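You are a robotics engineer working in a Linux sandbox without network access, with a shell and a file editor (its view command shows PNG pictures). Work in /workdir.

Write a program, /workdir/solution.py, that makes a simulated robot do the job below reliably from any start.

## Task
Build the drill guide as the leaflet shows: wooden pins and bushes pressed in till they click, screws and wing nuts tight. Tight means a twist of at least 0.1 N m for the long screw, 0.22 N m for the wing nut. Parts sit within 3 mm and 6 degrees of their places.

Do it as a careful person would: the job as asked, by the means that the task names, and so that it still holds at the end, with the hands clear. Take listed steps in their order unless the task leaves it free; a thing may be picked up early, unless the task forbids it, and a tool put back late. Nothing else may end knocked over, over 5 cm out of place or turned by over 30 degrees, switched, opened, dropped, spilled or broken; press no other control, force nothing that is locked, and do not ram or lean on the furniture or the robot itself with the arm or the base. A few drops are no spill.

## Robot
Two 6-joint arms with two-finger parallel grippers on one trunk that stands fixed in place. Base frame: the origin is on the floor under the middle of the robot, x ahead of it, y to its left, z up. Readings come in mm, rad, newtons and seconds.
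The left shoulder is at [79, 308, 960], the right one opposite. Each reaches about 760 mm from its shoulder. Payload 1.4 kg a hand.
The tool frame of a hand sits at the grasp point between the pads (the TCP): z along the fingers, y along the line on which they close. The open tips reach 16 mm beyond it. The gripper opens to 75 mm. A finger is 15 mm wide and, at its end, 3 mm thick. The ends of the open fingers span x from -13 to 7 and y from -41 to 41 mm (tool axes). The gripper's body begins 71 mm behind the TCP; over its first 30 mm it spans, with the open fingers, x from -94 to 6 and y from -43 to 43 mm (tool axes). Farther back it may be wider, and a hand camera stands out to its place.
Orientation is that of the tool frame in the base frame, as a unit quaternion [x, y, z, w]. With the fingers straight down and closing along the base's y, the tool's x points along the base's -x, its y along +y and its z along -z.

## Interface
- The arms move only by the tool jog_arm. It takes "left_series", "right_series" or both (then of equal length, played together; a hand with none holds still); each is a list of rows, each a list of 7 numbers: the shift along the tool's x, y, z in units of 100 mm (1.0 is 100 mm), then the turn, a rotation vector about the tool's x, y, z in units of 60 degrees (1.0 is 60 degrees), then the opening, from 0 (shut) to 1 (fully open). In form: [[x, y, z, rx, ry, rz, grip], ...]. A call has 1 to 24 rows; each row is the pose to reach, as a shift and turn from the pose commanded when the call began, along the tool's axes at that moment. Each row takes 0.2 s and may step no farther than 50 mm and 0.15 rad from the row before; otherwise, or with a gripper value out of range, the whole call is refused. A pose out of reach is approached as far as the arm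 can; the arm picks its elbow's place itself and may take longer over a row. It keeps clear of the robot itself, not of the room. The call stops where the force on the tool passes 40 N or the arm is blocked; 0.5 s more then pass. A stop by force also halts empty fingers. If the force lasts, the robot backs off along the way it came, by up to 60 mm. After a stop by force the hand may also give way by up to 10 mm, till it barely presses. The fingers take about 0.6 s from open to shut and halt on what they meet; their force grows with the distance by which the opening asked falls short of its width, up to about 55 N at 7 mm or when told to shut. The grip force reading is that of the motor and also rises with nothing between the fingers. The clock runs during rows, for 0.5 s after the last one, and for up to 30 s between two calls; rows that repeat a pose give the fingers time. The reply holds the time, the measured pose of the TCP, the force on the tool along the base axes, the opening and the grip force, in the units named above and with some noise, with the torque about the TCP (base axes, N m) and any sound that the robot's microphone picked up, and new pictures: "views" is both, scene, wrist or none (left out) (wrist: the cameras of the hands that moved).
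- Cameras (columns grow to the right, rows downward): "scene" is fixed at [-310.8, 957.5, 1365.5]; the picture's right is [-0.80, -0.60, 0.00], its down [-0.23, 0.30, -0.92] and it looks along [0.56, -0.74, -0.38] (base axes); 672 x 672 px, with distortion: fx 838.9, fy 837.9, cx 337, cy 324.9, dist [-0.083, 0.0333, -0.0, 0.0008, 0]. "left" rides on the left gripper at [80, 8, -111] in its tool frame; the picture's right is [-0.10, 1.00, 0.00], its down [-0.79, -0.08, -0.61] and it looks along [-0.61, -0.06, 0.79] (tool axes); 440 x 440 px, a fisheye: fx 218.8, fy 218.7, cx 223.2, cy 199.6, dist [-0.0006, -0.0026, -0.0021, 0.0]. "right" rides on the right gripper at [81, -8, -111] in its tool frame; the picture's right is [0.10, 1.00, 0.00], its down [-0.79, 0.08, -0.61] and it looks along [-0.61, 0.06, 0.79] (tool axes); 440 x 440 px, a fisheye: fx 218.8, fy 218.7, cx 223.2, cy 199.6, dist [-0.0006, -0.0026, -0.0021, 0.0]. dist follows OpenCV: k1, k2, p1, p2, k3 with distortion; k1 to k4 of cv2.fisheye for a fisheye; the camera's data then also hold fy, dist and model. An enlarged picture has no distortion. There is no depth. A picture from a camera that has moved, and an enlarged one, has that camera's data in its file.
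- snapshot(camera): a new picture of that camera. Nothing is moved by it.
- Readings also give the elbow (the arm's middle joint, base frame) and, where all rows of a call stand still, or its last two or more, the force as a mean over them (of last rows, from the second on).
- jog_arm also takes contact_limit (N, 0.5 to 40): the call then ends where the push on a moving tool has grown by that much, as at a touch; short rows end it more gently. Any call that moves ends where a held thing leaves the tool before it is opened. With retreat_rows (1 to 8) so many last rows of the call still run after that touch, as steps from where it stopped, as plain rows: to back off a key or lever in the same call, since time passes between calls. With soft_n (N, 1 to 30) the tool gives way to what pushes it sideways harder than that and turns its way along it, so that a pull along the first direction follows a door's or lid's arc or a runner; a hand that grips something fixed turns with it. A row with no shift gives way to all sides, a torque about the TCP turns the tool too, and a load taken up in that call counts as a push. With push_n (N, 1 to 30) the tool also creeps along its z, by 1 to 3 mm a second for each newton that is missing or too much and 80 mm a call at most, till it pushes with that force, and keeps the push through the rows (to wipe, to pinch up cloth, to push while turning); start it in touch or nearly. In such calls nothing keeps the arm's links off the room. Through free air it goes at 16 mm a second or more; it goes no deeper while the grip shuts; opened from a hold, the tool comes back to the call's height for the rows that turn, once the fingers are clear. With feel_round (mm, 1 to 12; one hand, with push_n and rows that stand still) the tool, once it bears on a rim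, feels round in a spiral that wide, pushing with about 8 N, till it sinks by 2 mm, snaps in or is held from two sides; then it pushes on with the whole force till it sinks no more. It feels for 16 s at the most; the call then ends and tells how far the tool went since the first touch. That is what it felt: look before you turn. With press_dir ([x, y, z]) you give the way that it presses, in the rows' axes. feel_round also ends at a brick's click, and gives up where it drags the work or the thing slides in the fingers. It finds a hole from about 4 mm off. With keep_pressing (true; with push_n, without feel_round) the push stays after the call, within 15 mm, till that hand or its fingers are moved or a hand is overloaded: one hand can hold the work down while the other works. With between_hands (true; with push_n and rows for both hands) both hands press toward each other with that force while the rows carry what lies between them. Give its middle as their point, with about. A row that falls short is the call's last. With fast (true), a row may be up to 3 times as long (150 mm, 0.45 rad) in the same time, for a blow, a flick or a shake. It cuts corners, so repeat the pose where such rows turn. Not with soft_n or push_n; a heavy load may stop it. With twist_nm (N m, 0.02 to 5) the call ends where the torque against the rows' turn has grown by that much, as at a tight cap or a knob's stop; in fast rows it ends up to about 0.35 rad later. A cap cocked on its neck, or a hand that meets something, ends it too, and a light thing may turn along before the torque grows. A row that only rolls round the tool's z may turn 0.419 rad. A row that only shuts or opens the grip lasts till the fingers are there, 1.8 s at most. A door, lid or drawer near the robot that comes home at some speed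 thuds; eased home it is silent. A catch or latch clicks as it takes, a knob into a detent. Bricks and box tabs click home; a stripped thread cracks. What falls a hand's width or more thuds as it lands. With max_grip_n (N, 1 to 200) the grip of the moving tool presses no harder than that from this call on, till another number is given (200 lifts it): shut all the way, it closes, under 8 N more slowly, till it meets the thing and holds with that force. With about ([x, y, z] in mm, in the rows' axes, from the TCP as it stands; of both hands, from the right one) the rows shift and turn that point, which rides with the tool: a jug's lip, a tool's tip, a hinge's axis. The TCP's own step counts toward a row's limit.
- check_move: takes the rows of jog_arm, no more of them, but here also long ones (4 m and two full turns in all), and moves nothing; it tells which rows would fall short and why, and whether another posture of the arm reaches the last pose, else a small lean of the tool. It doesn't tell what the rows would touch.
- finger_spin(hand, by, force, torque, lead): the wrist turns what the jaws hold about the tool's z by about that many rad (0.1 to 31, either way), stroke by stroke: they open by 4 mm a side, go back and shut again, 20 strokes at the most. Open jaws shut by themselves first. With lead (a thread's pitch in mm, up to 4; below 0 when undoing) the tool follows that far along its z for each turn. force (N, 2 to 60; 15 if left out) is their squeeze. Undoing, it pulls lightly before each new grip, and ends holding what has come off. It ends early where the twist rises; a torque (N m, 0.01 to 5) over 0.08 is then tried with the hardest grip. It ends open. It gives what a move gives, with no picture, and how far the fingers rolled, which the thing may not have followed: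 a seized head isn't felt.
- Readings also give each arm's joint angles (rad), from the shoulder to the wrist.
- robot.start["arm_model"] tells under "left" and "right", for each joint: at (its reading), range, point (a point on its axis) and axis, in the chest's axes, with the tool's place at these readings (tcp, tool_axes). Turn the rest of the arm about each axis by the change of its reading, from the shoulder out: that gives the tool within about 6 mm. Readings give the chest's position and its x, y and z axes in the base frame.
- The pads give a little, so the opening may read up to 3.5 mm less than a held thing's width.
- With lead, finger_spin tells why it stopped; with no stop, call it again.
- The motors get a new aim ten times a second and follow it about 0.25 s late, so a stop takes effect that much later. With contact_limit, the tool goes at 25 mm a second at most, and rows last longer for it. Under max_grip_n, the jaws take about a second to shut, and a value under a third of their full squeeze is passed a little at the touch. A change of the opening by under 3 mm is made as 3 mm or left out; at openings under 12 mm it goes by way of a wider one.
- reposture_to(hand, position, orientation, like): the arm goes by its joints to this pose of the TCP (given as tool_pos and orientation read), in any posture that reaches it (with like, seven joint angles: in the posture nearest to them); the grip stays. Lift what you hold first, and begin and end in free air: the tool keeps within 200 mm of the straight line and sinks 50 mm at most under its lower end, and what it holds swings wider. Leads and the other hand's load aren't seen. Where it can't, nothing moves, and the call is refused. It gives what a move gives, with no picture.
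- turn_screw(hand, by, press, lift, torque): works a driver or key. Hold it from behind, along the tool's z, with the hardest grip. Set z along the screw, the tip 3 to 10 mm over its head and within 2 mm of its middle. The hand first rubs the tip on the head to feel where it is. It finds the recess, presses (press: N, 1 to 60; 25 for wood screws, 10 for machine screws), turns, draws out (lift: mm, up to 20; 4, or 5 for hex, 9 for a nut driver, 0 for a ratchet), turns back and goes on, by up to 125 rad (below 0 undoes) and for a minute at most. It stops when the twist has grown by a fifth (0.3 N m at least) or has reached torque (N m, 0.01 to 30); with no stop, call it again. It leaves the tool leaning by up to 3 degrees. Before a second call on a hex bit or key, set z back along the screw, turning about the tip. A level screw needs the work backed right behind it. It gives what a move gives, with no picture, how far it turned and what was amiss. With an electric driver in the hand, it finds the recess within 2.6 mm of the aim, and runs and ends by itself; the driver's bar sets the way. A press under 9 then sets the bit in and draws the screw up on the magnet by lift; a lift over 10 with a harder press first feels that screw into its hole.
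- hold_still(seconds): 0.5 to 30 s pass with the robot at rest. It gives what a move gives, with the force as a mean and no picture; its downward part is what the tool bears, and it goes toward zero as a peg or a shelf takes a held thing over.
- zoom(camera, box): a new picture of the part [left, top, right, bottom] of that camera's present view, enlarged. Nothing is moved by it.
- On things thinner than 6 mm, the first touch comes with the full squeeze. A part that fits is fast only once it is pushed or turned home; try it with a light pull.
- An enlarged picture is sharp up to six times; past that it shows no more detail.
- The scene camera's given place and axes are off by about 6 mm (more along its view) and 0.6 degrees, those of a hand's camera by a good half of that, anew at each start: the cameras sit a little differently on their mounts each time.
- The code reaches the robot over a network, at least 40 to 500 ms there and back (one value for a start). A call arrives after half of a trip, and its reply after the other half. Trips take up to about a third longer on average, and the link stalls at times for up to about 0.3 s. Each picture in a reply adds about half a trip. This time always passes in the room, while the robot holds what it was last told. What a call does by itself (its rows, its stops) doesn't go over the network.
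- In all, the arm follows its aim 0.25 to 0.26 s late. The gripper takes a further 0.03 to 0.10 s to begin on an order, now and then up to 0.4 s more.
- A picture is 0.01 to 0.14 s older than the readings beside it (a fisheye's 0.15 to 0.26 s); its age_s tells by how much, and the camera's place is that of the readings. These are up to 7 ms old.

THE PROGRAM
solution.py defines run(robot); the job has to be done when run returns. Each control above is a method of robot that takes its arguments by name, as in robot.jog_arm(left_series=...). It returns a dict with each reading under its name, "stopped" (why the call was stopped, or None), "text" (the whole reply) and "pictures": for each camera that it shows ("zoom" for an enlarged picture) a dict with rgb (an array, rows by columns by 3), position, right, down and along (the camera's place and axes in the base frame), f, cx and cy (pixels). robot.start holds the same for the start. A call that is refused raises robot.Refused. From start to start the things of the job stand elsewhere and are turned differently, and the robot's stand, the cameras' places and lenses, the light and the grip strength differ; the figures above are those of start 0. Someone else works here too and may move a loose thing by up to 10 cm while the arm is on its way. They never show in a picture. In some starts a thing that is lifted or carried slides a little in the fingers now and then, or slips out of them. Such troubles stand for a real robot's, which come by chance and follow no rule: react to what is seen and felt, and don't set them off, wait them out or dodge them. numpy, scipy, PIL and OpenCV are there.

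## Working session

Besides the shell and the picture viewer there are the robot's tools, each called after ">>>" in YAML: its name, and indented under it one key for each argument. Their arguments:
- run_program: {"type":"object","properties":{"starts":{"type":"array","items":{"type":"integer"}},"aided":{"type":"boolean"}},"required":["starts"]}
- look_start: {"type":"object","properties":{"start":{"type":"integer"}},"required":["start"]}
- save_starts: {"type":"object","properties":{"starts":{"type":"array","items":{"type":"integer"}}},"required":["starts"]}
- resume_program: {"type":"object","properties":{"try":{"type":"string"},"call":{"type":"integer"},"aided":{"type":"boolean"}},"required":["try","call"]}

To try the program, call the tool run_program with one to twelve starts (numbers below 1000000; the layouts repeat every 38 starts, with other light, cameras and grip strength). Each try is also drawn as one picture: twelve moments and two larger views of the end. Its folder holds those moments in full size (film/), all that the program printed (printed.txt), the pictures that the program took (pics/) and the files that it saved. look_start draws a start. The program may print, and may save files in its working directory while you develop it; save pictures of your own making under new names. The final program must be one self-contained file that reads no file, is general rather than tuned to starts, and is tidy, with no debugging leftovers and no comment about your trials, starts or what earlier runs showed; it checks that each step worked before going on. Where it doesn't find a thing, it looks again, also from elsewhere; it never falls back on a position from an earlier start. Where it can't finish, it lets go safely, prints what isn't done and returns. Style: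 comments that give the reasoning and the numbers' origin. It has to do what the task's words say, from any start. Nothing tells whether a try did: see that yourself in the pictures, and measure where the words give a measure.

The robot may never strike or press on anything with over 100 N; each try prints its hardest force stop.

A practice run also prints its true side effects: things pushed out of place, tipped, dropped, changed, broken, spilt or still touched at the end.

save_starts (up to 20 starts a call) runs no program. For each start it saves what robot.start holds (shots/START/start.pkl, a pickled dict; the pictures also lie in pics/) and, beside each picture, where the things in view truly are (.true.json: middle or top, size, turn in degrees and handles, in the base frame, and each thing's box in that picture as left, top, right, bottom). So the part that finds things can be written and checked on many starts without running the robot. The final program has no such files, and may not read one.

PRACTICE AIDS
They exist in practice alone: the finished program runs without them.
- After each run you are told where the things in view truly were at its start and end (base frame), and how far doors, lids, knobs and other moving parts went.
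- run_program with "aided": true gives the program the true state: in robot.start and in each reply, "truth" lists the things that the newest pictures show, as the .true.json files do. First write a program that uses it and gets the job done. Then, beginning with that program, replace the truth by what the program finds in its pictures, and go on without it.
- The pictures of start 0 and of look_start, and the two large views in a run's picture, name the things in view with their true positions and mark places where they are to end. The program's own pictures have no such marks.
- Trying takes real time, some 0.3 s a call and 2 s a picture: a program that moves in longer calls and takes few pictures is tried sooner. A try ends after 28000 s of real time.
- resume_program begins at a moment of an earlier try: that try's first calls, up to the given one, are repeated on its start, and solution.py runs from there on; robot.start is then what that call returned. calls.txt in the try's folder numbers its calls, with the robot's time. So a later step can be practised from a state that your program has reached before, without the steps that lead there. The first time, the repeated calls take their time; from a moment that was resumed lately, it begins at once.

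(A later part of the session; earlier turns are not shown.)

View /tmp/m.png

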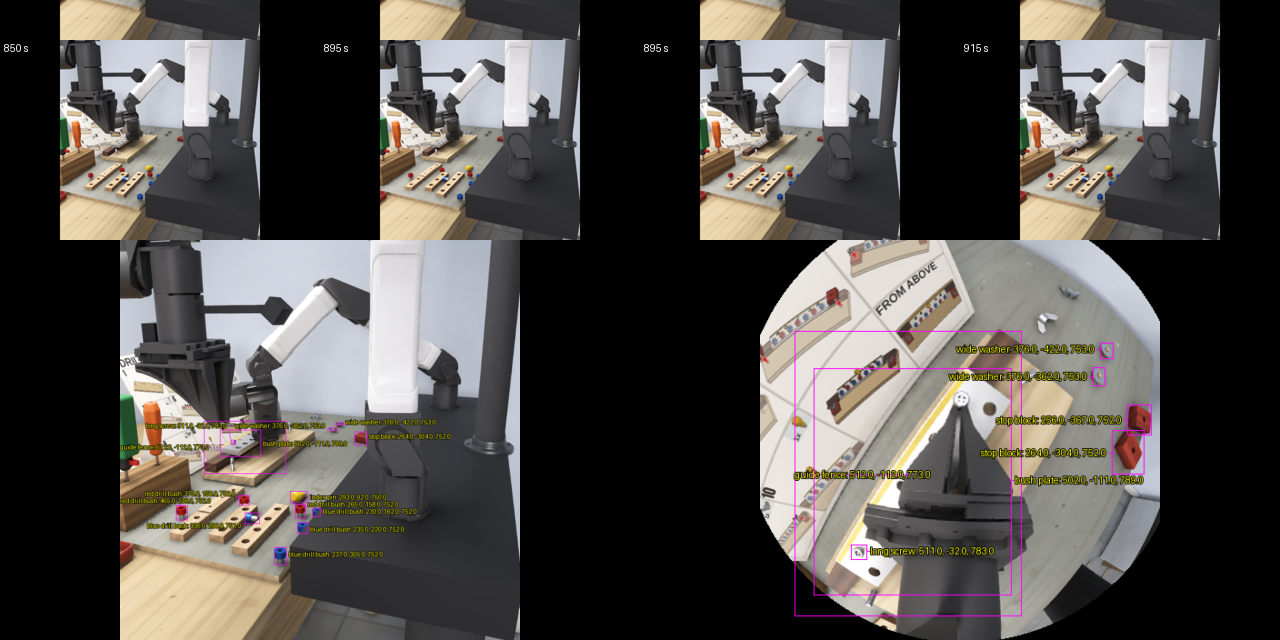

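```bash
cd /workdir && ls && wc -l src/* && cat src/10_geometry.py src/20_bench.py
```

```text
build.py
dev
montage.py
pics
runs
shots
solution.py
src
start0
  186 src/10_geometry.py
   70 src/20_bench.py
  256 src/30_arm.py
  178 src/40_views.py
  156 src/45_fit.py
  153 src/50_cell.py
  191 src/55_survey.py
  149 src/60_parts.py
  167 src/65_grasps.py
  134 src/70_handling.py
  194 src/75_seating.py
  106 src/80_staging.py
 1940 total
"""Builds the drill guide of the leaflet with two soft arms and their hand cameras."""
import copy
import itertools

import cv2
import numpy as np
from scipy.ndimage import binary_fill_holes, map_coordinates, median_filter
from scipy.optimize import least_squares
from scipy.spatial import ConvexHull
from scipy.spatial.transform import Rotation

# ======================================================================================
# Poses: 4 x 4 matrices in mm
# ======================================================================================

X, Y, Z = np.eye(3)


class Trouble(Exception):
    """A step did not work out; the text says what was seen or felt."""


class Lost(Trouble):
    """A part is not where it was last seen."""


def note(*what):  # DEV
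    pass  # DEV


def unit(v):
    return v / np.maximum(np.linalg.norm(v, axis=-1, keepdims=True), 1e-12)


def turn(vector):
    return cv2.Rodrigues(np.array(vector, float))[0]


def turn_vector(axes):
    return Rotation.from_matrix(axes[:3, :3]).as_rotvec()


def pose(position=(0, 0, 0), axes=np.eye(3)):
    T = np.eye(4)
    T[:3, :3], T[:3, 3] = axes, position
    return T


def flat_pose(x, y, z, yaw=0.0):
    return pose((x, y, z), turn(Z * yaw))


def inverse(T):
    """A true inverse: with the transpose, rounding errors would triple at each update of a pose."""
    return np.linalg.inv(T)


def place(T, points):
    return np.asarray(points, float) @ T[:3, :3].T + T[:3, 3]


def shifted(T, shift):
    return pose(T[:3, 3] + shift, T[:3, :3])


def swung(T, centre, vector):
    """T turned by a rotation vector about a point."""
    R = turn(vector)
    return pose(centre + R @ (T[:3, 3] - centre), R @ T[:3, :3])


def blend(A, B, share):
    rotation = turn(turn_vector(A[:3, :3].T @ B[:3, :3]) * share)
    return pose(A[:3, 3] + share * (B[:3, 3] - A[:3, 3]), A[:3, :3] @ rotation)


def gap(A, B):
    """Distance in mm and angle in rad between two poses."""
    cosine = (np.trace(A[:3, :3].T @ B[:3, :3]) - 1) / 2
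    return np.linalg.norm(A[:3, 3] - B[:3, 3]), np.arccos(np.clip(cosine, -1, 1))


def heading(v):
    return np.arctan2(v[1], v[0])


def hand_axes(yaw, lean):
    """Tool axes with the fingers down, leant away from the camera, then turned (degrees)."""
    return turn(Z * np.radians(yaw)) @ turn(-Y * np.radians(lean)) @ np.diag([-1.0, 1.0, -1.0])


# ======================================================================================
# Solids: unions of convex pieces, with the edges that a camera would see
# ======================================================================================

def circle(radius, z, x=0.0, y=0.0, count=32):
    a = np.arange(count) * 2 * np.pi / count
    return np.c_[x + radius * np.cos(a), y + radius * np.sin(a), np.full(count, float(z))]


def lathe(*profile, x=0.0, y=0.0):
    """Corners of a turned piece, from (diameter, height) pairs."""
    return np.vstack([circle(diameter / 2, z, x, y) for diameter, z in profile])


def block(xs, ys, zs):
    return np.array(list(itertools.product(xs, ys, zs)), float)


def faces_of(corners):
    return np.unique(ConvexHull(corners).equations.round(6), axis=0)


def skin(corners, spacing):
    """Points spread over the surface of a convex piece."""
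    points = []
    for a, b, c in corners[ConvexHull(corners).simplices]:
        count = int(np.ceil(max(np.linalg.norm([b - a, c - a, c - b], axis=1)) / (spacing / 2)))
        points += [a + (b - a) * i / count + (c - a) * j / count
                   for i in range(count + 1) for j in range(count + 1 - i)]
    points = np.vstack([corners, points])
    return np.vstack([corners, points[np.unique((points / spacing).round(), axis=0, return_index=True)[1]]])


def screened(points, eye, pieces, slack=0.15):
    """Which points a convex piece (given by its faces) hides from the eye."""
    hidden = np.zeros(len(points), bool)
    for faces in pieces:
        start = points @ faces[:, :3].T + faces[:, 3] + slack
        rate = (eye - points) @ faces[:, :3].T
        crossing = -start / np.where(abs(rate) < 1e-9, 1e-9, rate)
        enter = np.where(rate < 0, crossing, 0).max(1, initial=0)
        leave = np.where(rate >= 0, crossing, 1).min(1, initial=1)
        hidden |= enter < leave
    return hidden


class Solid:
    """A shape. Holes are drawn on it as rings (x, y, z, diameter, +1 on top or -1 below)."""

    def __init__(self, pieces, rings=(), spacing=1.2):
        self.parts, self.corners = pieces, np.vstack(pieces)
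        self.skin = np.vstack([skin(piece, 4 * spacing) for piece in pieces])
        self.pieces = [faces_of(piece) for piece in pieces]
        self.low, self.high = self.corners.min(0), self.corners.max(0)
        self.middle = (self.low + self.high) / 2
        self.radius = np.linalg.norm(self.corners - self.middle, axis=1).max()
        edges = []
        for piece in pieces:
            hull = ConvexHull(piece)
            for i, k in itertools.product(range(len(hull.simplices)), range(3)):
                j = hull.neighbors[i, k]
                first, second = hull.equations[[i, j], :3]
                if i < j and first @ second < 0.9999:
                    a, b = piece[np.delete(hull.simplices[i], k)]
                    edges.append((a, b, first, second, first @ second < 0.8))
        for x, y, z, diameter, side in rings:
            rim = circle(diameter / 2, z, x, y, 20)
            edges += [(a, b, Z * side, Z * side, True) for a, b in zip(rim, np.roll(rim, 1, 0))]
        rows = []
        for a, b, first, second, sharp in edges:
            count = int(np.ceil(np.linalg.norm(b - a) / spacing))
            rows += [np.r_[a + (b - a) * (i + 0.5) / count, unit(b - a), first, second, sharp]
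                     for i in range(count)]
        self.samples = np.array(rows)

    @staticmethod
    def joined(members):
        """Several (solid, pose) pairs as one shape to look for."""
        whole = copy.copy(SOLIDS["washer"])
        whole.pieces = [faces @ inverse(T) for solid, T in members for faces in solid.pieces]
        whole.samples = np.vstack([np.c_[place(T, solid.samples[:, :3]),
                                         (solid.samples[:, 3:12].reshape(-1, 3, 3) @ T[:3, :3].T).reshape(-1, 9),
                                         solid.samples[:, 12]] for solid, T in members])
        return whole

    def edges(self, eye):
        """Points and directions on the outline and on the sharp edges that face the eye."""
        point, along, first, second = np.split(self.samples[:, :12], 4, axis=1)
        facing = [((eye - point) * normal).sum(1) > 0 for normal in (first, second)]
        seen = (facing[0] ^ facing[1]) | (facing[0] & (self.samples[:, 12] > 0))
        point, along = point[seen], along[seen]
        seen = ~screened(point, eye, self.pieces) if len(self.pieces) > 1 else slice(None)
        return point[seen], along[seen]


# ======================================================================================
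# The bench and its parts, measured from pictures
# ======================================================================================
# All places are in the bench's frame, which is tied to the wooden racks that are fixed on
# the mat: x away from the robot, y to its left, z up from the floor. Where each arm stands
# in this frame is part of its calibration.

MAT = 742.0
TABLE = 730.0
MAT_X, MAT_Y = (320.0, 860.0), (-562.0, 338.0)

# Holes as (x, y, z, diameter), in the frame of what they are drilled in.
RACK_HOLES = np.array([(405, 168 + 40 * i, 756, 13) for i in range(4)]
                      + [(460, 188 + 40 * i, 756, 13) for i in range(3)]
                      + [(525, 162, 758, 6), (525, 204, 758, 6)], float)
BOARD_HOLES = np.array([(40, y, 21, d) for y, d in ((-80, 6), (-48, 10), (48, 10), (80, 6))], float)
PLATE_HOLES = np.array([(-13, 32 * i, 12, 12.2) for i in range(-3, 4)]
                       + [(10, y, 12, d) for y, d in ((-80, 6.8), (-48, 10.6), (48, 10.6), (80, 6.8))]
                       + [(11, 0, 12, 8.6)], float)
FENCE_HOLES = np.array([(0, y, 20, d) for y, d in ((-80, 6.6), (-48, 10.6), (48, 10.6), (80, 6.6))], float)


def rings(holes):
    return [(*hole, 1) for hole in holes]


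# Each part has its origin in the middle of its lowest face, and z pointing up as built in.
WING = ((6, 1), (11, 2.6), (19, 12.3), (19, 18), (12.8, 19), (6.4, 10))  # (radius, height)
BUSH = [lathe((8.2, 0), (9.3, 0.8), (9.3, 2.3)), lathe((12, 2.3), (12, 10)), lathe((18, 10), (18, 21))]
SOLIDS = {
    "board": Solid([block((-65, 65), (-180, 180), (3, 21))]
                   + [lathe((8, 21), (8, 49.2), (6.4, 50), y=y) for y in (-156, 156)], rings(BOARD_HOLES), 2.5),
    "fence": Solid([block((-15, 15), (-180, 180), (0, 20))], rings(FENCE_HOLES), 2.5),
    "plate": Solid([block((-25, 25), (-114, 114), (0, 12))], rings(PLATE_HOLES), 2.5),
    "pin": Solid([lathe((7, 0), (10, 2.5), (10, 41.5), (7, 44))]),
    "screw": Solid([lathe((4.4, 0), (6, 0.8), (6, 38)), lathe((11, 38), (11, 41), (9, 42))]),
    "blue bush": Solid(BUSH, [(0, 0, 21, 5.7, 1), (0, 0, 0, 5.7, -1)]),
    "red bush": Solid(BUSH, [(0, 0, 21, 7.7, 1), (0, 0, 0, 7.7, -1)]),
    "stop block": Solid([block((-24.5, 24.5), (-18, 18), (0, 20))], [(0, 0, 20, 9.8, 1), (0, 0, 0, 9.8, -1)]),
    "washer": Solid([lathe((24, 0), (24, 2))], [(0, 0, 2, 8.4, 1)]),
    "wing nut": Solid([lathe((15, 0), (15, 10))]
                      + [np.array([(x, side * r, z) for r, z in WING for x in (-2, 2)]) for side in (-1, 1)],
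                      [(0, 0, 10, 8, 1), (0, 0, 0, 8, -1)]),
    "index pin": Solid([lathe((6.4, 0), (8, 0.8), (8, 10)), lathe((12, 10), (12, 24)),
                        lathe((20, 24), (20, 37), (12, 41))]),
}

WEIGHTS = {"fence": 1.5, "plate": 3.0}  # N; the other parts are too light to make the arm sag

PIN_PLACES = [(525, 246, MAT), (525, 288, MAT)]
WASHER_PLACES = [(475, -362, 752), (475, -422, 752)]
SUPPORTS = [block((312, 1000), (-570, 1200), (690, TABLE)), block(MAT_X, MAT_Y, (TABLE, MAT))]
RACKS = [block((391, 419), (148, 308), (MAT, 756)), block((446, 474), (168, 288), (MAT, 756)),
         block((511, 539), (100, 308), (MAT, 758))]
FURNITURE = RACKS + [
    *[lathe((14, MAT), (14, z), x=x, y=y) for x, y, z in WASHER_PLACES],  # the washers' pegs
    *[lathe((7, z), (7, z + 8), x=x, y=y) for x, y, z in WASHER_PLACES],
    block((625, 685), (118, 318), (MAT, 802)),  # the tool stand and its two drivers
    lathe((36, 802), (36, 895), x=655, y=178),
    block((628, 682), (232, 284), (802, 935)),
    np.vstack([block((665, 900), (-325, 100), (MAT,)), block((770, 900), (-325, 100), (1030,))]),  # the leaflet
    block((560, 657), (343, 454), (TABLE, 752)),  # the tray and the other kit behind it
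    block((680, 900), (330, 480), (TABLE, 900)),
    block((-200, 1000), (-800, -595), (0, 1500)),  # the wall
]
RACK_SHAPES = Solid(RACKS, spacing=10)
BENCH = Solid(RACKS + [block(MAT_X, MAT_Y, (TABLE, MAT))] + [lathe((24, z), (24, z + 2), x=x, y=y) for x, y, z in WASHER_PLACES],
              rings(RACK_HOLES), 4)
```

```bash
cd /workdir && cat src/30_arm.py
```

```text
# ======================================================================================
# The arms
# ======================================================================================

# Joint ranges and link lengths are those of robot.start["arm_model"], written for the six
# joints that move: base yaw, shoulder, elbow, wrist pitch, wrist yaw, roll.
JOINT_LOW = np.array([-2.5, -1.536, -1.536, -1.536, -1.536, -2.059])
JOINT_HIGH = np.array([2.5, 2.059, 1.483, 1.536, 1.536, 2.059])
JOINT_AXES = np.array([Z, Y, Y, Y, Z, X])
LINKS = np.array([(20, 0, 0), (0, 0, 264), (245, 0, 60), (74, 0, 0), (0, 0, 0), (166.3, 0, -44)], float)
TOOL_AXES = np.array([[0, 0, 1.0], [0, 1, 0], [-1, 0, 0]])
STIFFNESS = np.array([72, 72, 72, 9, 8, 10.0])  # N m per rad, from pressing on the mat
LINK_MASSES = np.array([0, 1.4, 1.0, 0.45, 0.4, 0.7])  # kg, rough: they only shape the sag


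def chain(q):
    """The frame of each link at its joint, and last the tool's pose, from the arm's foot."""
    frames, R, p = [], np.eye(3), np.zeros(3)
    for angle, axis, link in zip(q, JOINT_AXES, LINKS):
        R = R @ turn(axis * angle)
        frames.append(pose(p, R))
        p = p + R @ link
    return frames + [pose(p, R @ TOOL_AXES)]


def joints_for(T):
    """Joint angles for a tool pose (or a stack of them), elbow up. Out of reach, the arm is stretched."""
    wrist = T[..., :3, 3] - 166.3 * T[..., :3, 2] - 44 * T[..., :3, 0]
    yaw = np.arctan2(wrist[..., 1], wrist[..., 0])
    cos, sin = np.cos(yaw)[..., None], np.sin(yaw)[..., None]
    outward, sideways = cos * T[..., 0, :3] + sin * T[..., 1, :3], cos * T[..., 1, :3] - sin * T[..., 0, :3]
    side, roll = np.arcsin(np.clip(sideways[..., 2], -1, 1)), np.arctan2(sideways[..., 0], sideways[..., 1])
    pitch = np.arctan2(-T[..., 2, 2], outward[..., 2])
    out, up = np.hypot(wrist[..., 0], wrist[..., 1]) - 20 - 74 * np.cos(pitch), wrist[..., 2] + 74 * np.sin(pitch)
    upper, fore = 264, np.hypot(245, 60)
    bend = np.arccos(np.clip((out ** 2 + up ** 2 - upper ** 2 - fore ** 2) / (2 * upper * fore), -1, 1))
    shoulder = np.arctan2(out, up) - np.arctan2(fore * np.sin(bend), upper + fore * np.cos(bend))
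    elbow = bend - np.arctan2(245, 60)
    return np.stack([yaw, shoulder, elbow, pitch - shoulder - elbow, side, roll], -1)


def weight_torques(q):
    """What the arm's own weight puts on each joint, N m."""
    frames = chain(q)
    origins = np.array([frame[:3, 3] for frame in frames]) / 1000
    weights = np.outer(LINK_MASSES, -9.81 * Z)
    moments = np.cross((origins[:-1] + origins[1:]) / 2, weights)
    about_joints = np.cumsum(moments[::-1], 0)[::-1] - np.cross(origins[:-1], np.cumsum(weights[::-1], 0)[::-1])
    return np.array([frame[:3, :3] @ axis @ m for frame, axis, m in zip(frames, JOINT_AXES, about_joints)])


def levers(q):
    """How far (m) the fingertips move for one rad of each joint."""
    frames = chain(q)
    tip = place(frames[-1], 12 * Z)
    return np.array([np.cross(frame[:3, :3] @ axis, tip - frame[:3, 3]) for frame, axis in zip(frames, JOINT_AXES)]) / 1000


USUAL_TORQUES = weight_torques([0, 0.7, -0.2, 0.9, 0, 0])  # at work over the mat


def finger_pieces(opening):
    """The two fingers as convex pieces in the tool's frame: wedges with a blunt tip."""
    sections = [(16, -6, 3), (-11, -32, 7.5), (-49, -68, 22), (-71, -94, 28)]  # z, back edge, thickness
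    return [np.vstack([block((back, 6.5), side * (opening / 2 + np.array([0, thick])), (z,))
                       for z, back, thick in pair])
            for side in (-1, 1) for pair in zip(sections, sections[1:])]


HAND_PIECES = [block((-94, 8), (-45, 45), (-101, -71)), block((-74, -14), (-30, 30), (-205, -101))]
CAMERA_PIECES = [block((66, 104), (-24, 24), (-140, -103)), block((-14, 66), (-14, 14), (-128, -114))]

# An arm's errors: its foot's place (3), joint zeros (6), sag per N m (6), and the camera's
# seat (3 + 3). The spreads follow the figures given for the robot.
ERROR_SPREAD = np.r_[150, 150, 8, [0.045] * 6, 1e-5, 0.002, 0.004, 0.01, 0.01, 1e-5, [3.5] * 3, [0.007] * 3]


class Arm:
    """One arm. Its methods take and give true poses in the bench's frame."""

    def __init__(self, robot, name, latest):
        self.robot, self.name, self.latest = robot, name, latest
        self.side = 1 if name == "left" else -1
        self.foot = np.array([60.0, 300.0 * self.side, 960.0])
        self.errors = np.zeros(len(ERROR_SPREAD))
        self.lens = {key: value for key, value in robot.start["pictures"][name].items() if key != "rgb"}
        self.mount = inverse(self.read_pose()) @ shifted(camera_pose(self.lens), -self.foot)
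        self.opening, self.aim = 75.0, self.read_pose()
        self.held, self.hold = None, None  # what the fingers hold, and its pose in the tool's frame
        self.heard = ""  # the sounds that came with this arm's moves

    # ---- between readings and truth

    def read(self, what):
        return self.latest[f"{self.name}_{what}"]

    def read_pose(self):
        axes = Rotation.from_quat(self.read("orientation")).as_matrix()
        return pose(np.array(self.read("tool_pos")) - self.foot, axes)

    def base(self):
        return self.foot + self.errors[:3]

    def flange(self, q, torques, errors):
        return shifted(chain(q + errors[3:9] + errors[9:15] * torques)[-1], self.foot + errors[:3])

    def seat(self, errors):
        return pose(errors[15:18], turn(errors[18:21]))

    def true_pose(self, reading):
        q = joints_for(reading)
        return self.flange(q, weight_torques(q), self.errors)

    def joints(self, T):
        """The joint readings at which the tool truly is at T."""
        q = joints_for(shifted(T, -self.base())) - self.errors[3:9]
        return q - self.errors[9:15] * weight_torques(q)

    def pose(self):
        return self.true_pose(self.read_pose())

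    def eye(self):
        """The camera's true pose in the tool's frame."""
        return self.mount @ self.seat(self.errors)

    def width(self):
        return self.read("gripper_width")

    def slack(self, T):
        """How far (rad) the joints stay from their limits and from a straight elbow at T."""
        q = joints_for(pose(-self.base()) @ T)
        read = q - self.errors[3:9] - self.errors[9:15] * USUAL_TORQUES
        straight = np.minimum(q[..., 2], read[..., 2]) + np.arctan2(245, 60) - 0.25
        return np.minimum(np.minimum(read - JOINT_LOW, JOINT_HIGH - read).min(-1), straight)

    def off_body(self, T):
        """The room (mm) that is left at T before the robot refuses to come nearer to itself.

        check_move shows that it keeps the camera's middle 40 mm, and the fingers, counted
        as wide open, 20 mm from the shelf on which the arms stand and from their feet.
        """
        points = place(self.aim_for(T), np.vstack([self.mount[:3, 3], *finger_pieces(75)]))
        shelf = np.hypot(np.maximum(points[:, 0] - 90, 0), np.maximum(points[:, 2] + 130, 0))
        room = np.minimum(shelf, np.hypot(points[:, 0], points[:, 1]) - 50)
        return min(room[0] - 40, room[1:].min() - 20)

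    # ---- moving

    def call(self, control, **arguments):
        reply = getattr(self.robot, control)(**arguments)
        self.latest.update(reply)
        self.heard += f"{reply.get('heard') or ''} "
        if reply.get("heard"):  # DEV
            note("HEARD", reply["heard"])  # DEV
        return reply

    def jog(self, rows, **options):
        return self.call("jog_arm", **{f"{self.name}_series": rows}, **options)

    def send(self, aims, **options):
        """Runs through aims, given as the poses that would be read. Returns why it stopped early, if it did."""
        path = [self.aim]
        for aim in aims:
            distance, angle = gap(path[-1], aim)
            count = int(np.ceil(max(distance / 48, angle / 0.146, 1)))
            path += [blend(path[-1], aim, i / count) for i in range(1, count)] + [aim]
        for first in range(1, len(path), 24):
            steps = inverse(self.aim) @ path[first:first + 24]
            reply = self.jog([[*(T[:3, 3] / 100).tolist(), *(turn_vector(T) / np.radians(60)).tolist(),
                               self.opening / 75] for T in steps], **options)
            if reply["stopped"] or "out of reach" in reply["text"]:
                self.anchor()
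                return reply["stopped"] or "a pose was out of reach"
            self.aim = path[first + len(steps) - 1]
        return None

    def anchor(self):
        """Makes the present pose the commanded one, where that is no longer known."""
        self.call("reposture_to", hand=self.name, position=self.read("tool_pos"),
                  orientation=self.read("orientation"), like=self.read("joint angles"))
        self.aim = self.read_pose()

    def aim_for(self, T, push=0.0):
        """What to aim at for the tool to be at T and to push down there (N)."""
        q = self.joints(T)
        return chain(q - levers(q) @ Z * push / STIFFNESS)[-1]

    def line(self, goal, step=20.0, swing=0.12):
        start = self.pose()
        distance, angle = gap(start, goal)
        count = int(np.ceil(max(distance / step, angle / swing, 1)))
        return [blend(start, goal, (i + 1) / count) for i in range(count)]

    def follow(self, poses, wait=2, **options):
        """Runs through poses, bearing what is held. The rows of waiting let the arm come to rest."""
        weight = WEIGHTS.get(self.held.kind, 0) if self.held else 0
        aims = [self.aim_for(T, -weight) for T in poses]
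        return self.send(aims + aims[-1:] * wait, **options)

    def aim_moved(self, shift, push=0.0):
        """The aim moved on by a shift (mm) and by more downward push (N).

        Sideways shifts go mostly to the soft wrist joints: the friction of shoulder and elbow
        would swallow them, and in touch they then change the downward push least.
        """
        arms = levers(joints_for(self.read_pose()))
        yields = arms / STIFFNESS[:, None]
        force = np.linalg.solve(arms.T @ yields, np.multiply(shift, (1, 1, 0)) / 1000) - push * Z
        return chain(joints_for(shifted(self.aim, Z * shift[2])) + yields @ force)[-1]

    def nudge(self, shift=(0, 0, 0), push=0.0, rows=1, wait=2):
        goal = self.aim_moved(shift, push)
        return self.send([blend(self.aim, goal, min((i + 1) / rows, 1)) for i in range(rows + wait)])

    def wiggle(self, *radii):
        """Circles the aim round its place. In touch that is a sideways force of 1 N for 4 mm."""
        return self.send([self.aim_moved(point) for radius in radii for point in circle(radius, 0, count=6)] + [self.aim] * 2)

    def trim(self, goal, across=0.6, up=1.5, tries=5):
        """Takes out the few mm by which friction and sag leave the tool off a pose."""
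        for _ in range(tries):
            miss = goal[:3, 3] - self.pose()[:3, 3]
            off = np.array([np.hypot(*miss[:2]) > across] * 2 + [abs(miss[2]) > up])
            if not off.any() or self.nudge(np.clip(miss * off * 0.9, -6, 6)):
                break

    def relax(self):
        """Takes the aim back to where the tool is, so that the arm does not spring when it lets go."""
        self.send([blend(self.aim, self.read_pose(), min(i / 2, 1)) for i in (1, 2, 3)])

    def bearing(self):
        """The upward force on the tool. It is good to about 1 N; the sideways ones are not."""
        return self.read("contact_force")[2]

    def grip(self, opening, **options):
        """Moves the fingers alone and returns the opening that they reach."""
        self.opening = float(np.clip(opening, 0, 75))
        self.jog([[0.0] * 6 + [self.opening / 75]] * 3, **options)
        return self.width()

    # ---- looking

    def snapshot(self):
        return View(self, self.robot.snapshot(camera=self.name)["pictures"][self.name])

    def close_up(self, points, margin=6.0):
        """An enlarged picture that holds the given points, with a margin in mm."""
        local = place(inverse(self.pose() @ self.eye()), np.atleast_2d(points))
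        pixels = project(self.lens, local)
        half = np.ptp(pixels, axis=0).max() / 2 + margin * self.lens["f"] / np.linalg.norm(local, axis=1).min()
        half = np.clip(half, 37, 150)  # a box of 74 px is the sixfold enlargement
        centre = np.clip((pixels.min(0) + pixels.max(0)) / 2, half, 439 - half)
        box = np.r_[centre - half, centre + half].tolist()
        return View(self, self.robot.zoom(camera=self.name, box=box)["pictures"]["zoom"])
```

```bash
cd /workdir && cat src/40_views.py src/45_fit.py
```

```text
# ======================================================================================
# Pictures
# ======================================================================================

def camera_pose(picture):
    axes = np.c_[picture["right"], picture["down"], picture["along"]]
    return pose(picture["position"], Rotation.from_matrix(axes).as_matrix())


def bent(lens, angle):
    return angle * (1 + sum(k * angle ** (2 * i + 2) for i, k in enumerate(lens["dist"])))


def centre_of(lens):
    """cx and cy count from the picture's corner, arrays from the middle of the first pixel."""
    return np.array([lens["cx"], lens["cy"]]) - 0.5


def project(lens, points):
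    """Pixels of points given in the camera's frame."""
    if lens.get("model") == "fisheye":
        off_axis = np.maximum(np.hypot(points[:, 0], points[:, 1]), 1e-9)
        scale = bent(lens, np.arctan2(off_axis, points[:, 2])) / off_axis
    else:
        scale = 1 / np.maximum(points[:, 2], 1e-3)
    return points[:, :2] * scale[:, None] * (lens["f"], lens.get("fy", lens["f"])) + centre_of(lens)


class View:
    """A picture of a hand camera, with the camera's true pose."""

    def __init__(self, arm, picture):
        self.arm, self.lens, self.rgb = arm, picture, picture["rgb"]
        self.q = joints_for(shifted(camera_pose(picture), -arm.foot) @ inverse(arm.mount))
        self.torques = weight_torques(self.q)
        self.opening, self.field = arm.width(), None
        self.hand = [faces_of(piece) for piece in finger_pieces(self.opening) + HAND_PIECES]
        self.update()

    def update(self):
        """Takes up the arm's present calibration."""
        self.tool = self.arm.flange(self.q, self.torques, self.arm.errors)
        self.pose = self.tool @ self.arm.eye()
        self.eye = self.pose[:3, 3]

    def pixels(self, points):
        return project(self.lens, place(inverse(self.pose), points))

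    def rays(self, pixels):
        lens = self.lens
        flat = (pixels - centre_of(lens)) / (lens["f"], lens.get("fy", lens["f"]))
        radius = angle = np.linalg.norm(flat, axis=1)
        if lens.get("model") == "fisheye":
            for _ in range(3):
                angle = angle + radius - bent(lens, angle)
        else:
            angle = np.arctan(radius)
        return np.c_[unit(flat) * np.sin(angle)[:, None], np.cos(angle)] @ self.pose[:3, :3].T

    def on_plane(self, pixels, z):
        rays = self.rays(pixels)
        return self.eye + rays * ((z - self.eye[2]) / np.minimum(rays[:, 2], -1e-3))[:, None]

    def scale(self, point):
        """Pixels per mm at a point."""
        return self.lens["f"] / np.linalg.norm(point - self.eye, axis=-1)

    def shows(self, points, margin=1.0, border=4):
        """Which points lie in the picture and are not behind the hand itself (mm of margin)."""
        pixels = self.pixels(points)
        seen = ((pixels > border) & (pixels < np.array(self.rgb.shape[1::-1]) - 1 - border)).all(1)
        seen &= unit(points - self.eye) @ self.pose[:3, 2] > 0.5  # the fisheye's rim is black
        if margin is not None:
            back = inverse(self.tool)
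            seen[seen] = ~screened(place(back, points[seen]), place(back, self.eye), self.hand, -margin)
        return seen


def dark_spots(view):
    """Pixels of round dark spots: peaks of the smaller curvature of the brightness."""
    brightness = np.log(view.rgb.max(2).astype(np.float32) + 15)
    best = 0
    for size in (1.2, 1.8, 2.6, 3.8, 5.5):
        smooth = cv2.GaussianBlur(brightness, (0, 0), size)
        xx, yy, xy = (cv2.Sobel(smooth, -1, dx, dy) / 4 for dx, dy in ((2, 0), (0, 2), (1, 1)))
        best = np.maximum(best, size ** 2 * ((xx + yy) / 2 - np.hypot((xx - yy) / 2, xy)))
    rows, columns = np.nonzero((best == cv2.dilate(best, np.ones((5, 5)))) & (best > 0.06))
    return np.c_[columns, rows].astype(float)


def find_pattern(view, spots, holes, z, least, yaw_limit=np.pi, stretch=0.15):
    """Looks for a pattern of holes on a level top at height z, before the camera is trusted.

    Pairs of spots are tried as pairs of holes; the best trials are then fitted with a
    homography's affine part, which takes up a few degrees of camera error. Returns the
    pattern's pose, the holes that were matched and their pixels, or None.
    """
    points = view.on_plane(spots, z)
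    keep = (np.linalg.norm(points - view.eye, axis=1) < 2.0 * (view.eye[2] - z)) & view.shows(points, 4)
    spots, found = spots[keep], points[keep, :2] @ (1, 1j)
    model = holes[:, :2] @ (1, 1j)
    trials = []
    for i, j in itertools.combinations(range(len(model)), 2):
        if 60 < abs(model[j] - model[i]) < 170:
            ratio = (found[None] - found[:, None]) / (model[j] - model[i])
            a, b = np.nonzero((abs(abs(ratio) - 1) < stretch) & (abs(np.angle(ratio)) <= yaw_limit))
            trials += list(found[a, None] + ratio[a, b, None] * (model - model[i]))
    if not trials:
        return None
    trials = np.array(trials)
    misses = np.array([abs(column[:, None] - found).min(1) for column in trials.T])
    best = None
    terms = np.c_[np.ones(len(model)), model, 0.02 * model.conj()]
    for guess in trials[np.argsort(-np.exp(-(misses / 4) ** 2).sum(0))[:12]]:
        for limit in (6, 4, 3):
            distance = abs(guess[:, None] - found)
            nearest, matched = distance.argmin(1), distance.min(1) < limit
            if matched.sum() < least:
                break
            answer = np.linalg.lstsq(np.vstack([terms[matched], [0, 0, 0.1]]),
                                     np.r_[found[nearest[matched]], 0], rcond=None)[0]
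            guess = terms @ answer
        else:
            score = np.exp(-(distance.min(1) / 3) ** 2).sum()
            if best is None or score > best[0]:
                T = flat_pose(answer[0].real, answer[0].imag, z - holes[0, 2], np.angle(answer[1]))
                best = score, T, holes[matched, :3], spots[nearest[matched]]
    return best and best[1:]


PLAN_X, PLAN_Y = np.arange(300, 680.0), np.arange(-575, 460.0)  # a plan has one cell per mm


def plan_view(view, z):
    """The picture redrawn from above on the level z, and how finely (px per mm) it shows each cell.

    Colours are logarithms relative to the mat's, which takes out exposure and colour cast.
    """
    coarse = block(PLAN_X[2::5], PLAN_Y[2::5], (z,))
    shape = len(PLAN_X) // 5, len(PLAN_Y) // 5

    def fine(values):
        return cv2.resize(values.reshape(*shape, -1).astype(np.float32), (len(PLAN_Y), len(PLAN_X)))

    colour = np.log(cv2.remap(view.rgb, fine(view.pixels(coarse)), None, cv2.INTER_CUBIC) + np.float32(8))
    detail = fine(view.scale(coarse) * unit(view.eye - coarse)[:, 2]) * (fine(view.shows(coarse, 3)) > 0.99)
    mat = (detail > 0.3) & (PLAN_X[:, None] > MAT_X[0]) & (PLAN_Y > MAT_Y[0]) & (PLAN_Y < MAT_Y[1])
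    samples = colour[mat][::7]
    if len(samples) < 500:
        return colour, 0 * detail
    # Wood and paint are all redder than the mat, which is the greenest thing in view.
    green = samples @ (-0.75, 1, -0.25)
    return colour - np.median(samples[green > np.percentile(green, 65)], 0).astype(np.float32), detail


def distance_plan(pieces):
    """For each cell of a plan, how far (mm) it is from lying under one of the convex pieces."""
    mask = np.zeros((len(PLAN_X), len(PLAN_Y)), np.uint8)
    for corners in pieces:
        cells = np.rint(corners[:, 1::-1] - (PLAN_Y[0], PLAN_X[0])).astype(np.int32)
        cv2.fillConvexPoly(mask, cv2.convexHull(cells), 1)
    return cv2.distanceTransform(1 - mask, cv2.DIST_L2, 5)


def mosaic(views, z, known=()):
    """One plan from many pictures, each cell from those that show it best.

    The known pieces are left out. Returns the plan and which of its cells are seen at all.
    """
    total, weights = 0, 1e-9
    for view in views:
        colour, detail = plan_view(view, z)
        stretch = [(view.eye[2] - z) / np.clip(view.eye[2] - corners[:, 2:], 30, view.eye[2] - z) for corners in known]
        detail = detail * (distance_plan([view.eye + (corners - view.eye) * s for corners, s in zip(known, stretch)]) > 3)
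        total, weights = total + colour * detail[..., None] ** 6, weights + detail ** 6
    return total / weights[..., None], weights > 0.3 ** 6


# ======================================================================================
# Fitting shapes to the edges in pictures
# ======================================================================================

def edge_field(view):
    """Per pixel, the 2 x 2 tensor of the squared colour gradient, in units of the grain.

    Dividing by the local brightness makes an edge as strong in the hand's shadow as in the
    light. Hue counts more than brightness, as a shadow on the grey mat has no edge in it.
    """
    if view.field is None:
        red, green, blue = view.rgb.astype(np.float32).transpose(2, 0, 1)
        grey, size = (red + green + blue) / 3, 0.7 if view.lens.get("model") == "fisheye" else 1.2
        planes = [cv2.GaussianBlur(grey, (0, 0), size)]
        planes += [1.5 * cv2.GaussianBlur(channel - green, (0, 0), 1.3 * size) for channel in (red, blue)]
        gx, gy = (np.array([cv2.Sobel(plane, -1, *order) for plane in planes]) for order in ((1, 0), (0, 1)))
        field = np.array([(gx * gx).sum(0), (gx * gy).sum(0), (gy * gy).sum(0)])
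        field /= (cv2.GaussianBlur(grey, (0, 0), 8 * size) + 25) ** 2
        view.field = field / max(np.median((field[0] + field[2])[40:180, 60:380]), 1e-4)
    return view.field


def edge_strength(view, pixels, normals):
    """How much more the colour changes across a line than along it."""
    xx, xy, yy = (map_coordinates(plane, np.moveaxis(pixels, -1, 0)[::-1], order=1) for plane in edge_field(view))
    nx, ny = normals[..., 0], normals[..., 1]
    across = np.maximum(xx * nx * nx + 2 * xy * nx * ny + yy * ny * ny, 0)
    return np.maximum(np.sqrt(across) - 0.7 * np.sqrt(np.maximum(xx + yy - across, 0)), 0)


def credit(strength):
    """0 for grain, towards 1 for a clear edge, so that one bright edge cannot outvote the rest."""
    return strength ** 2 / (strength ** 2 + 2.5 ** 2)


def visible_edges(solid, T, view, cover=(), most=260):
    """Edge points in the solid's frame, and their normals in the picture.

    cover: (solid, pose) pairs that may stand in front. None: not even the hand does.
    """
    points, along = solid.edges(place(inverse(T), view.eye))
    keep = view.shows(place(T, points), None if cover is None else 0.6)
    for other, there in cover or ():
        back = inverse(there)
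        keep &= ~screened(place(back @ T, points), place(back, view.eye), other.pieces, 0.05)
    keep = np.nonzero(keep)[0]
    keep = keep[::len(keep) // most + 1]
    tangent = unit(view.pixels(place(T, points[keep] + 0.1 * along[keep])) - view.pixels(place(T, points[keep])))
    return points[keep], tangent[:, ::-1] * (1, -1)


def freedom(shifts=(), turns=()):
    """Ways in which a pose is uncertain: shifts (mm) and turns (rad), each as long as its spread."""
    return np.array([np.r_[v, 0, 0, 0] for v in shifts] + [np.r_[0, 0, 0, v] for v in turns])


def nearest_edges(view, pixels, normals, span):
    """For each pixel, the way along its normal to the best edge within about `span`, and its worth."""
    steps = np.linspace(-1.5, 1.5, 25) * span
    profile = edge_strength(view, pixels[:, None] + steps[:, None] * normals[:, None], normals[:, None])
    before, here, after = profile[:, :-2], profile[:, 1:-1], profile[:, 2:]
    worth = credit(here) * (here >= np.maximum(before, after)) * np.exp(-0.5 * (steps[1:-1] / span) ** 2)
    pick = np.arange(len(pixels)), worth.argmax(1)
    nudge = 0.5 * (after - before)[pick] / np.maximum((2 * here - before - after)[pick], 1e-6)
    return steps[1:-1][pick[1]] + np.clip(nudge, -1, 1) * (steps[1] - steps[0]), worth[pick]


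def fit(solid, T, views, free, reach=2.0, cover=(), pivot=None):
    """Moves a solid, within `free`, till its edges lie on those of the pictures.

    reach is how far off (mm) the edges may be at first. Returns the pose and the share of
    its visible edges that the pictures bear out.
    """
    centre = place(T, solid.middle) if pivot is None else pivot
    amounts, support = np.zeros(len(free)), 0.0

    def moved(u):
        twist = u @ free
        return shifted(swung(T, centre, twist[3:]), twist[:3])

    for width in np.geomspace(reach, min(reach, 0.35), 7):
        now = moved(amounts)
        nudged = [moved(amounts + 0.01 * step) for step in np.eye(len(free))]
        slopes, offsets, weights, worths = [], [], [], []
        for view in views:
            points, normals = visible_edges(solid, now, view, cover)
            if len(points) >= 8:
                pixels, span = view.pixels(place(now, points)), max(width * view.scale(centre), 1.2)
                offset, worth = nearest_edges(view, pixels, normals, span)
                slope = [((view.pixels(place(other, points)) - pixels) * normals).sum(1) / 0.01 for other in nudged]
                slopes.append(np.array(slope).T / span)
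                offsets.append(offset / span)
                # Neighbouring samples share their errors: a picture counts as 60 of them.
                weights.append(9 * worth * min(1, 60 / len(points)))
                worths.append(worth)
        if not slopes:
            return T, 0.0
        slope, offset, weight = np.vstack(slopes), np.concatenate(offsets), np.concatenate(weights)
        change = np.zeros(len(free))
        for _ in range(4):
            trust = weight / (1 + 6 * (offset - slope @ change) ** 2)
            change = np.linalg.solve(slope.T * trust @ slope + np.eye(len(free)), slope.T * trust @ offset - amounts)
        amounts, support = amounts + change, np.concatenate(worths).mean()
    return moved(amounts), support


def edge_maps(view, blur):
    """Edge credit for eight directions of the normal, widened by `blur` pixels."""
    xx, xy, yy = edge_field(view)
    maps = []
    for angle in np.arange(8) * np.pi / 8:
        nx, ny = np.float32(np.cos(angle)), np.float32(np.sin(angle))
        across = np.maximum(xx * nx * nx + 2 * xy * nx * ny + yy * ny * ny, 0)
        strength = np.maximum(np.sqrt(across) - np.sqrt(np.maximum(xx + yy - across, 0)), 0)
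        maps.append(cv2.GaussianBlur(credit(strength), (0, 0), blur))
    return np.array(maps)


def search(solid, guesses, views, shifts, cover=(), keep=3, most=90):
    """Scores each guessed pose at each shift by the edges under it. Returns the best, one per guess."""
    step = np.sort(np.linalg.norm(shifts - shifts[0], axis=1))[1]
    maps = [edge_maps(view, max(0.6, 0.45 * step * view.scale(place(guesses[0], solid.middle)))) for view in views]
    results = []
    for T in guesses:
        scores = np.zeros(len(shifts))
        for view, field in zip(views, maps):
            points, normals = visible_edges(solid, T, view, cover, most)
            if len(points) >= 8:
                there = place(T, points)
                pixels = view.pixels(there)
                slopes = np.array([view.pixels(there + axis) - pixels for axis in np.eye(3)])
                pixels = np.rint(pixels + np.tensordot(shifts, slopes, 1)).astype(int)
                pixels = np.clip(pixels, 0, np.array(field.shape[:0:-1]) - 1)
                bins = np.rint(np.arctan2(normals[:, 1], normals[:, 0]) * 8 / np.pi).astype(int) % 8
                scores += field[bins, pixels[..., 1], pixels[..., 0]].sum(1) / max(len(points), 30)
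        results.append((scores.max() / len(views), shifted(T, shifts[scores.argmax()])))
    return [T for _, T in sorted(results, key=lambda result: -result[0])[:keep]]


def grid(reach, step, first=X, second=Y):
    steps = np.arange(-np.ceil(reach / step), np.ceil(reach / step) + 1) * step
    return np.array([a * first + b * second for a in steps for b in steps if np.hypot(a, b) <= reach + step])


def view_grid(view, point, reach, step, rise):
    """Shifts that move a point evenly over the picture, each the likeliest one that does so.

    rise: how uncertain the point's height is, for 1 mm that its place is.
    """
    ray = unit(point - view.eye)
    across = unit(np.cross(ray, view.pose[:3, 1]) * (1, 1, 0))
    upward = unit(np.cross(across, ray))
    likeliest = upward * (1, 1, rise ** 2)
    return grid(reach, step, across, likeliest / (likeliest @ upward))
```

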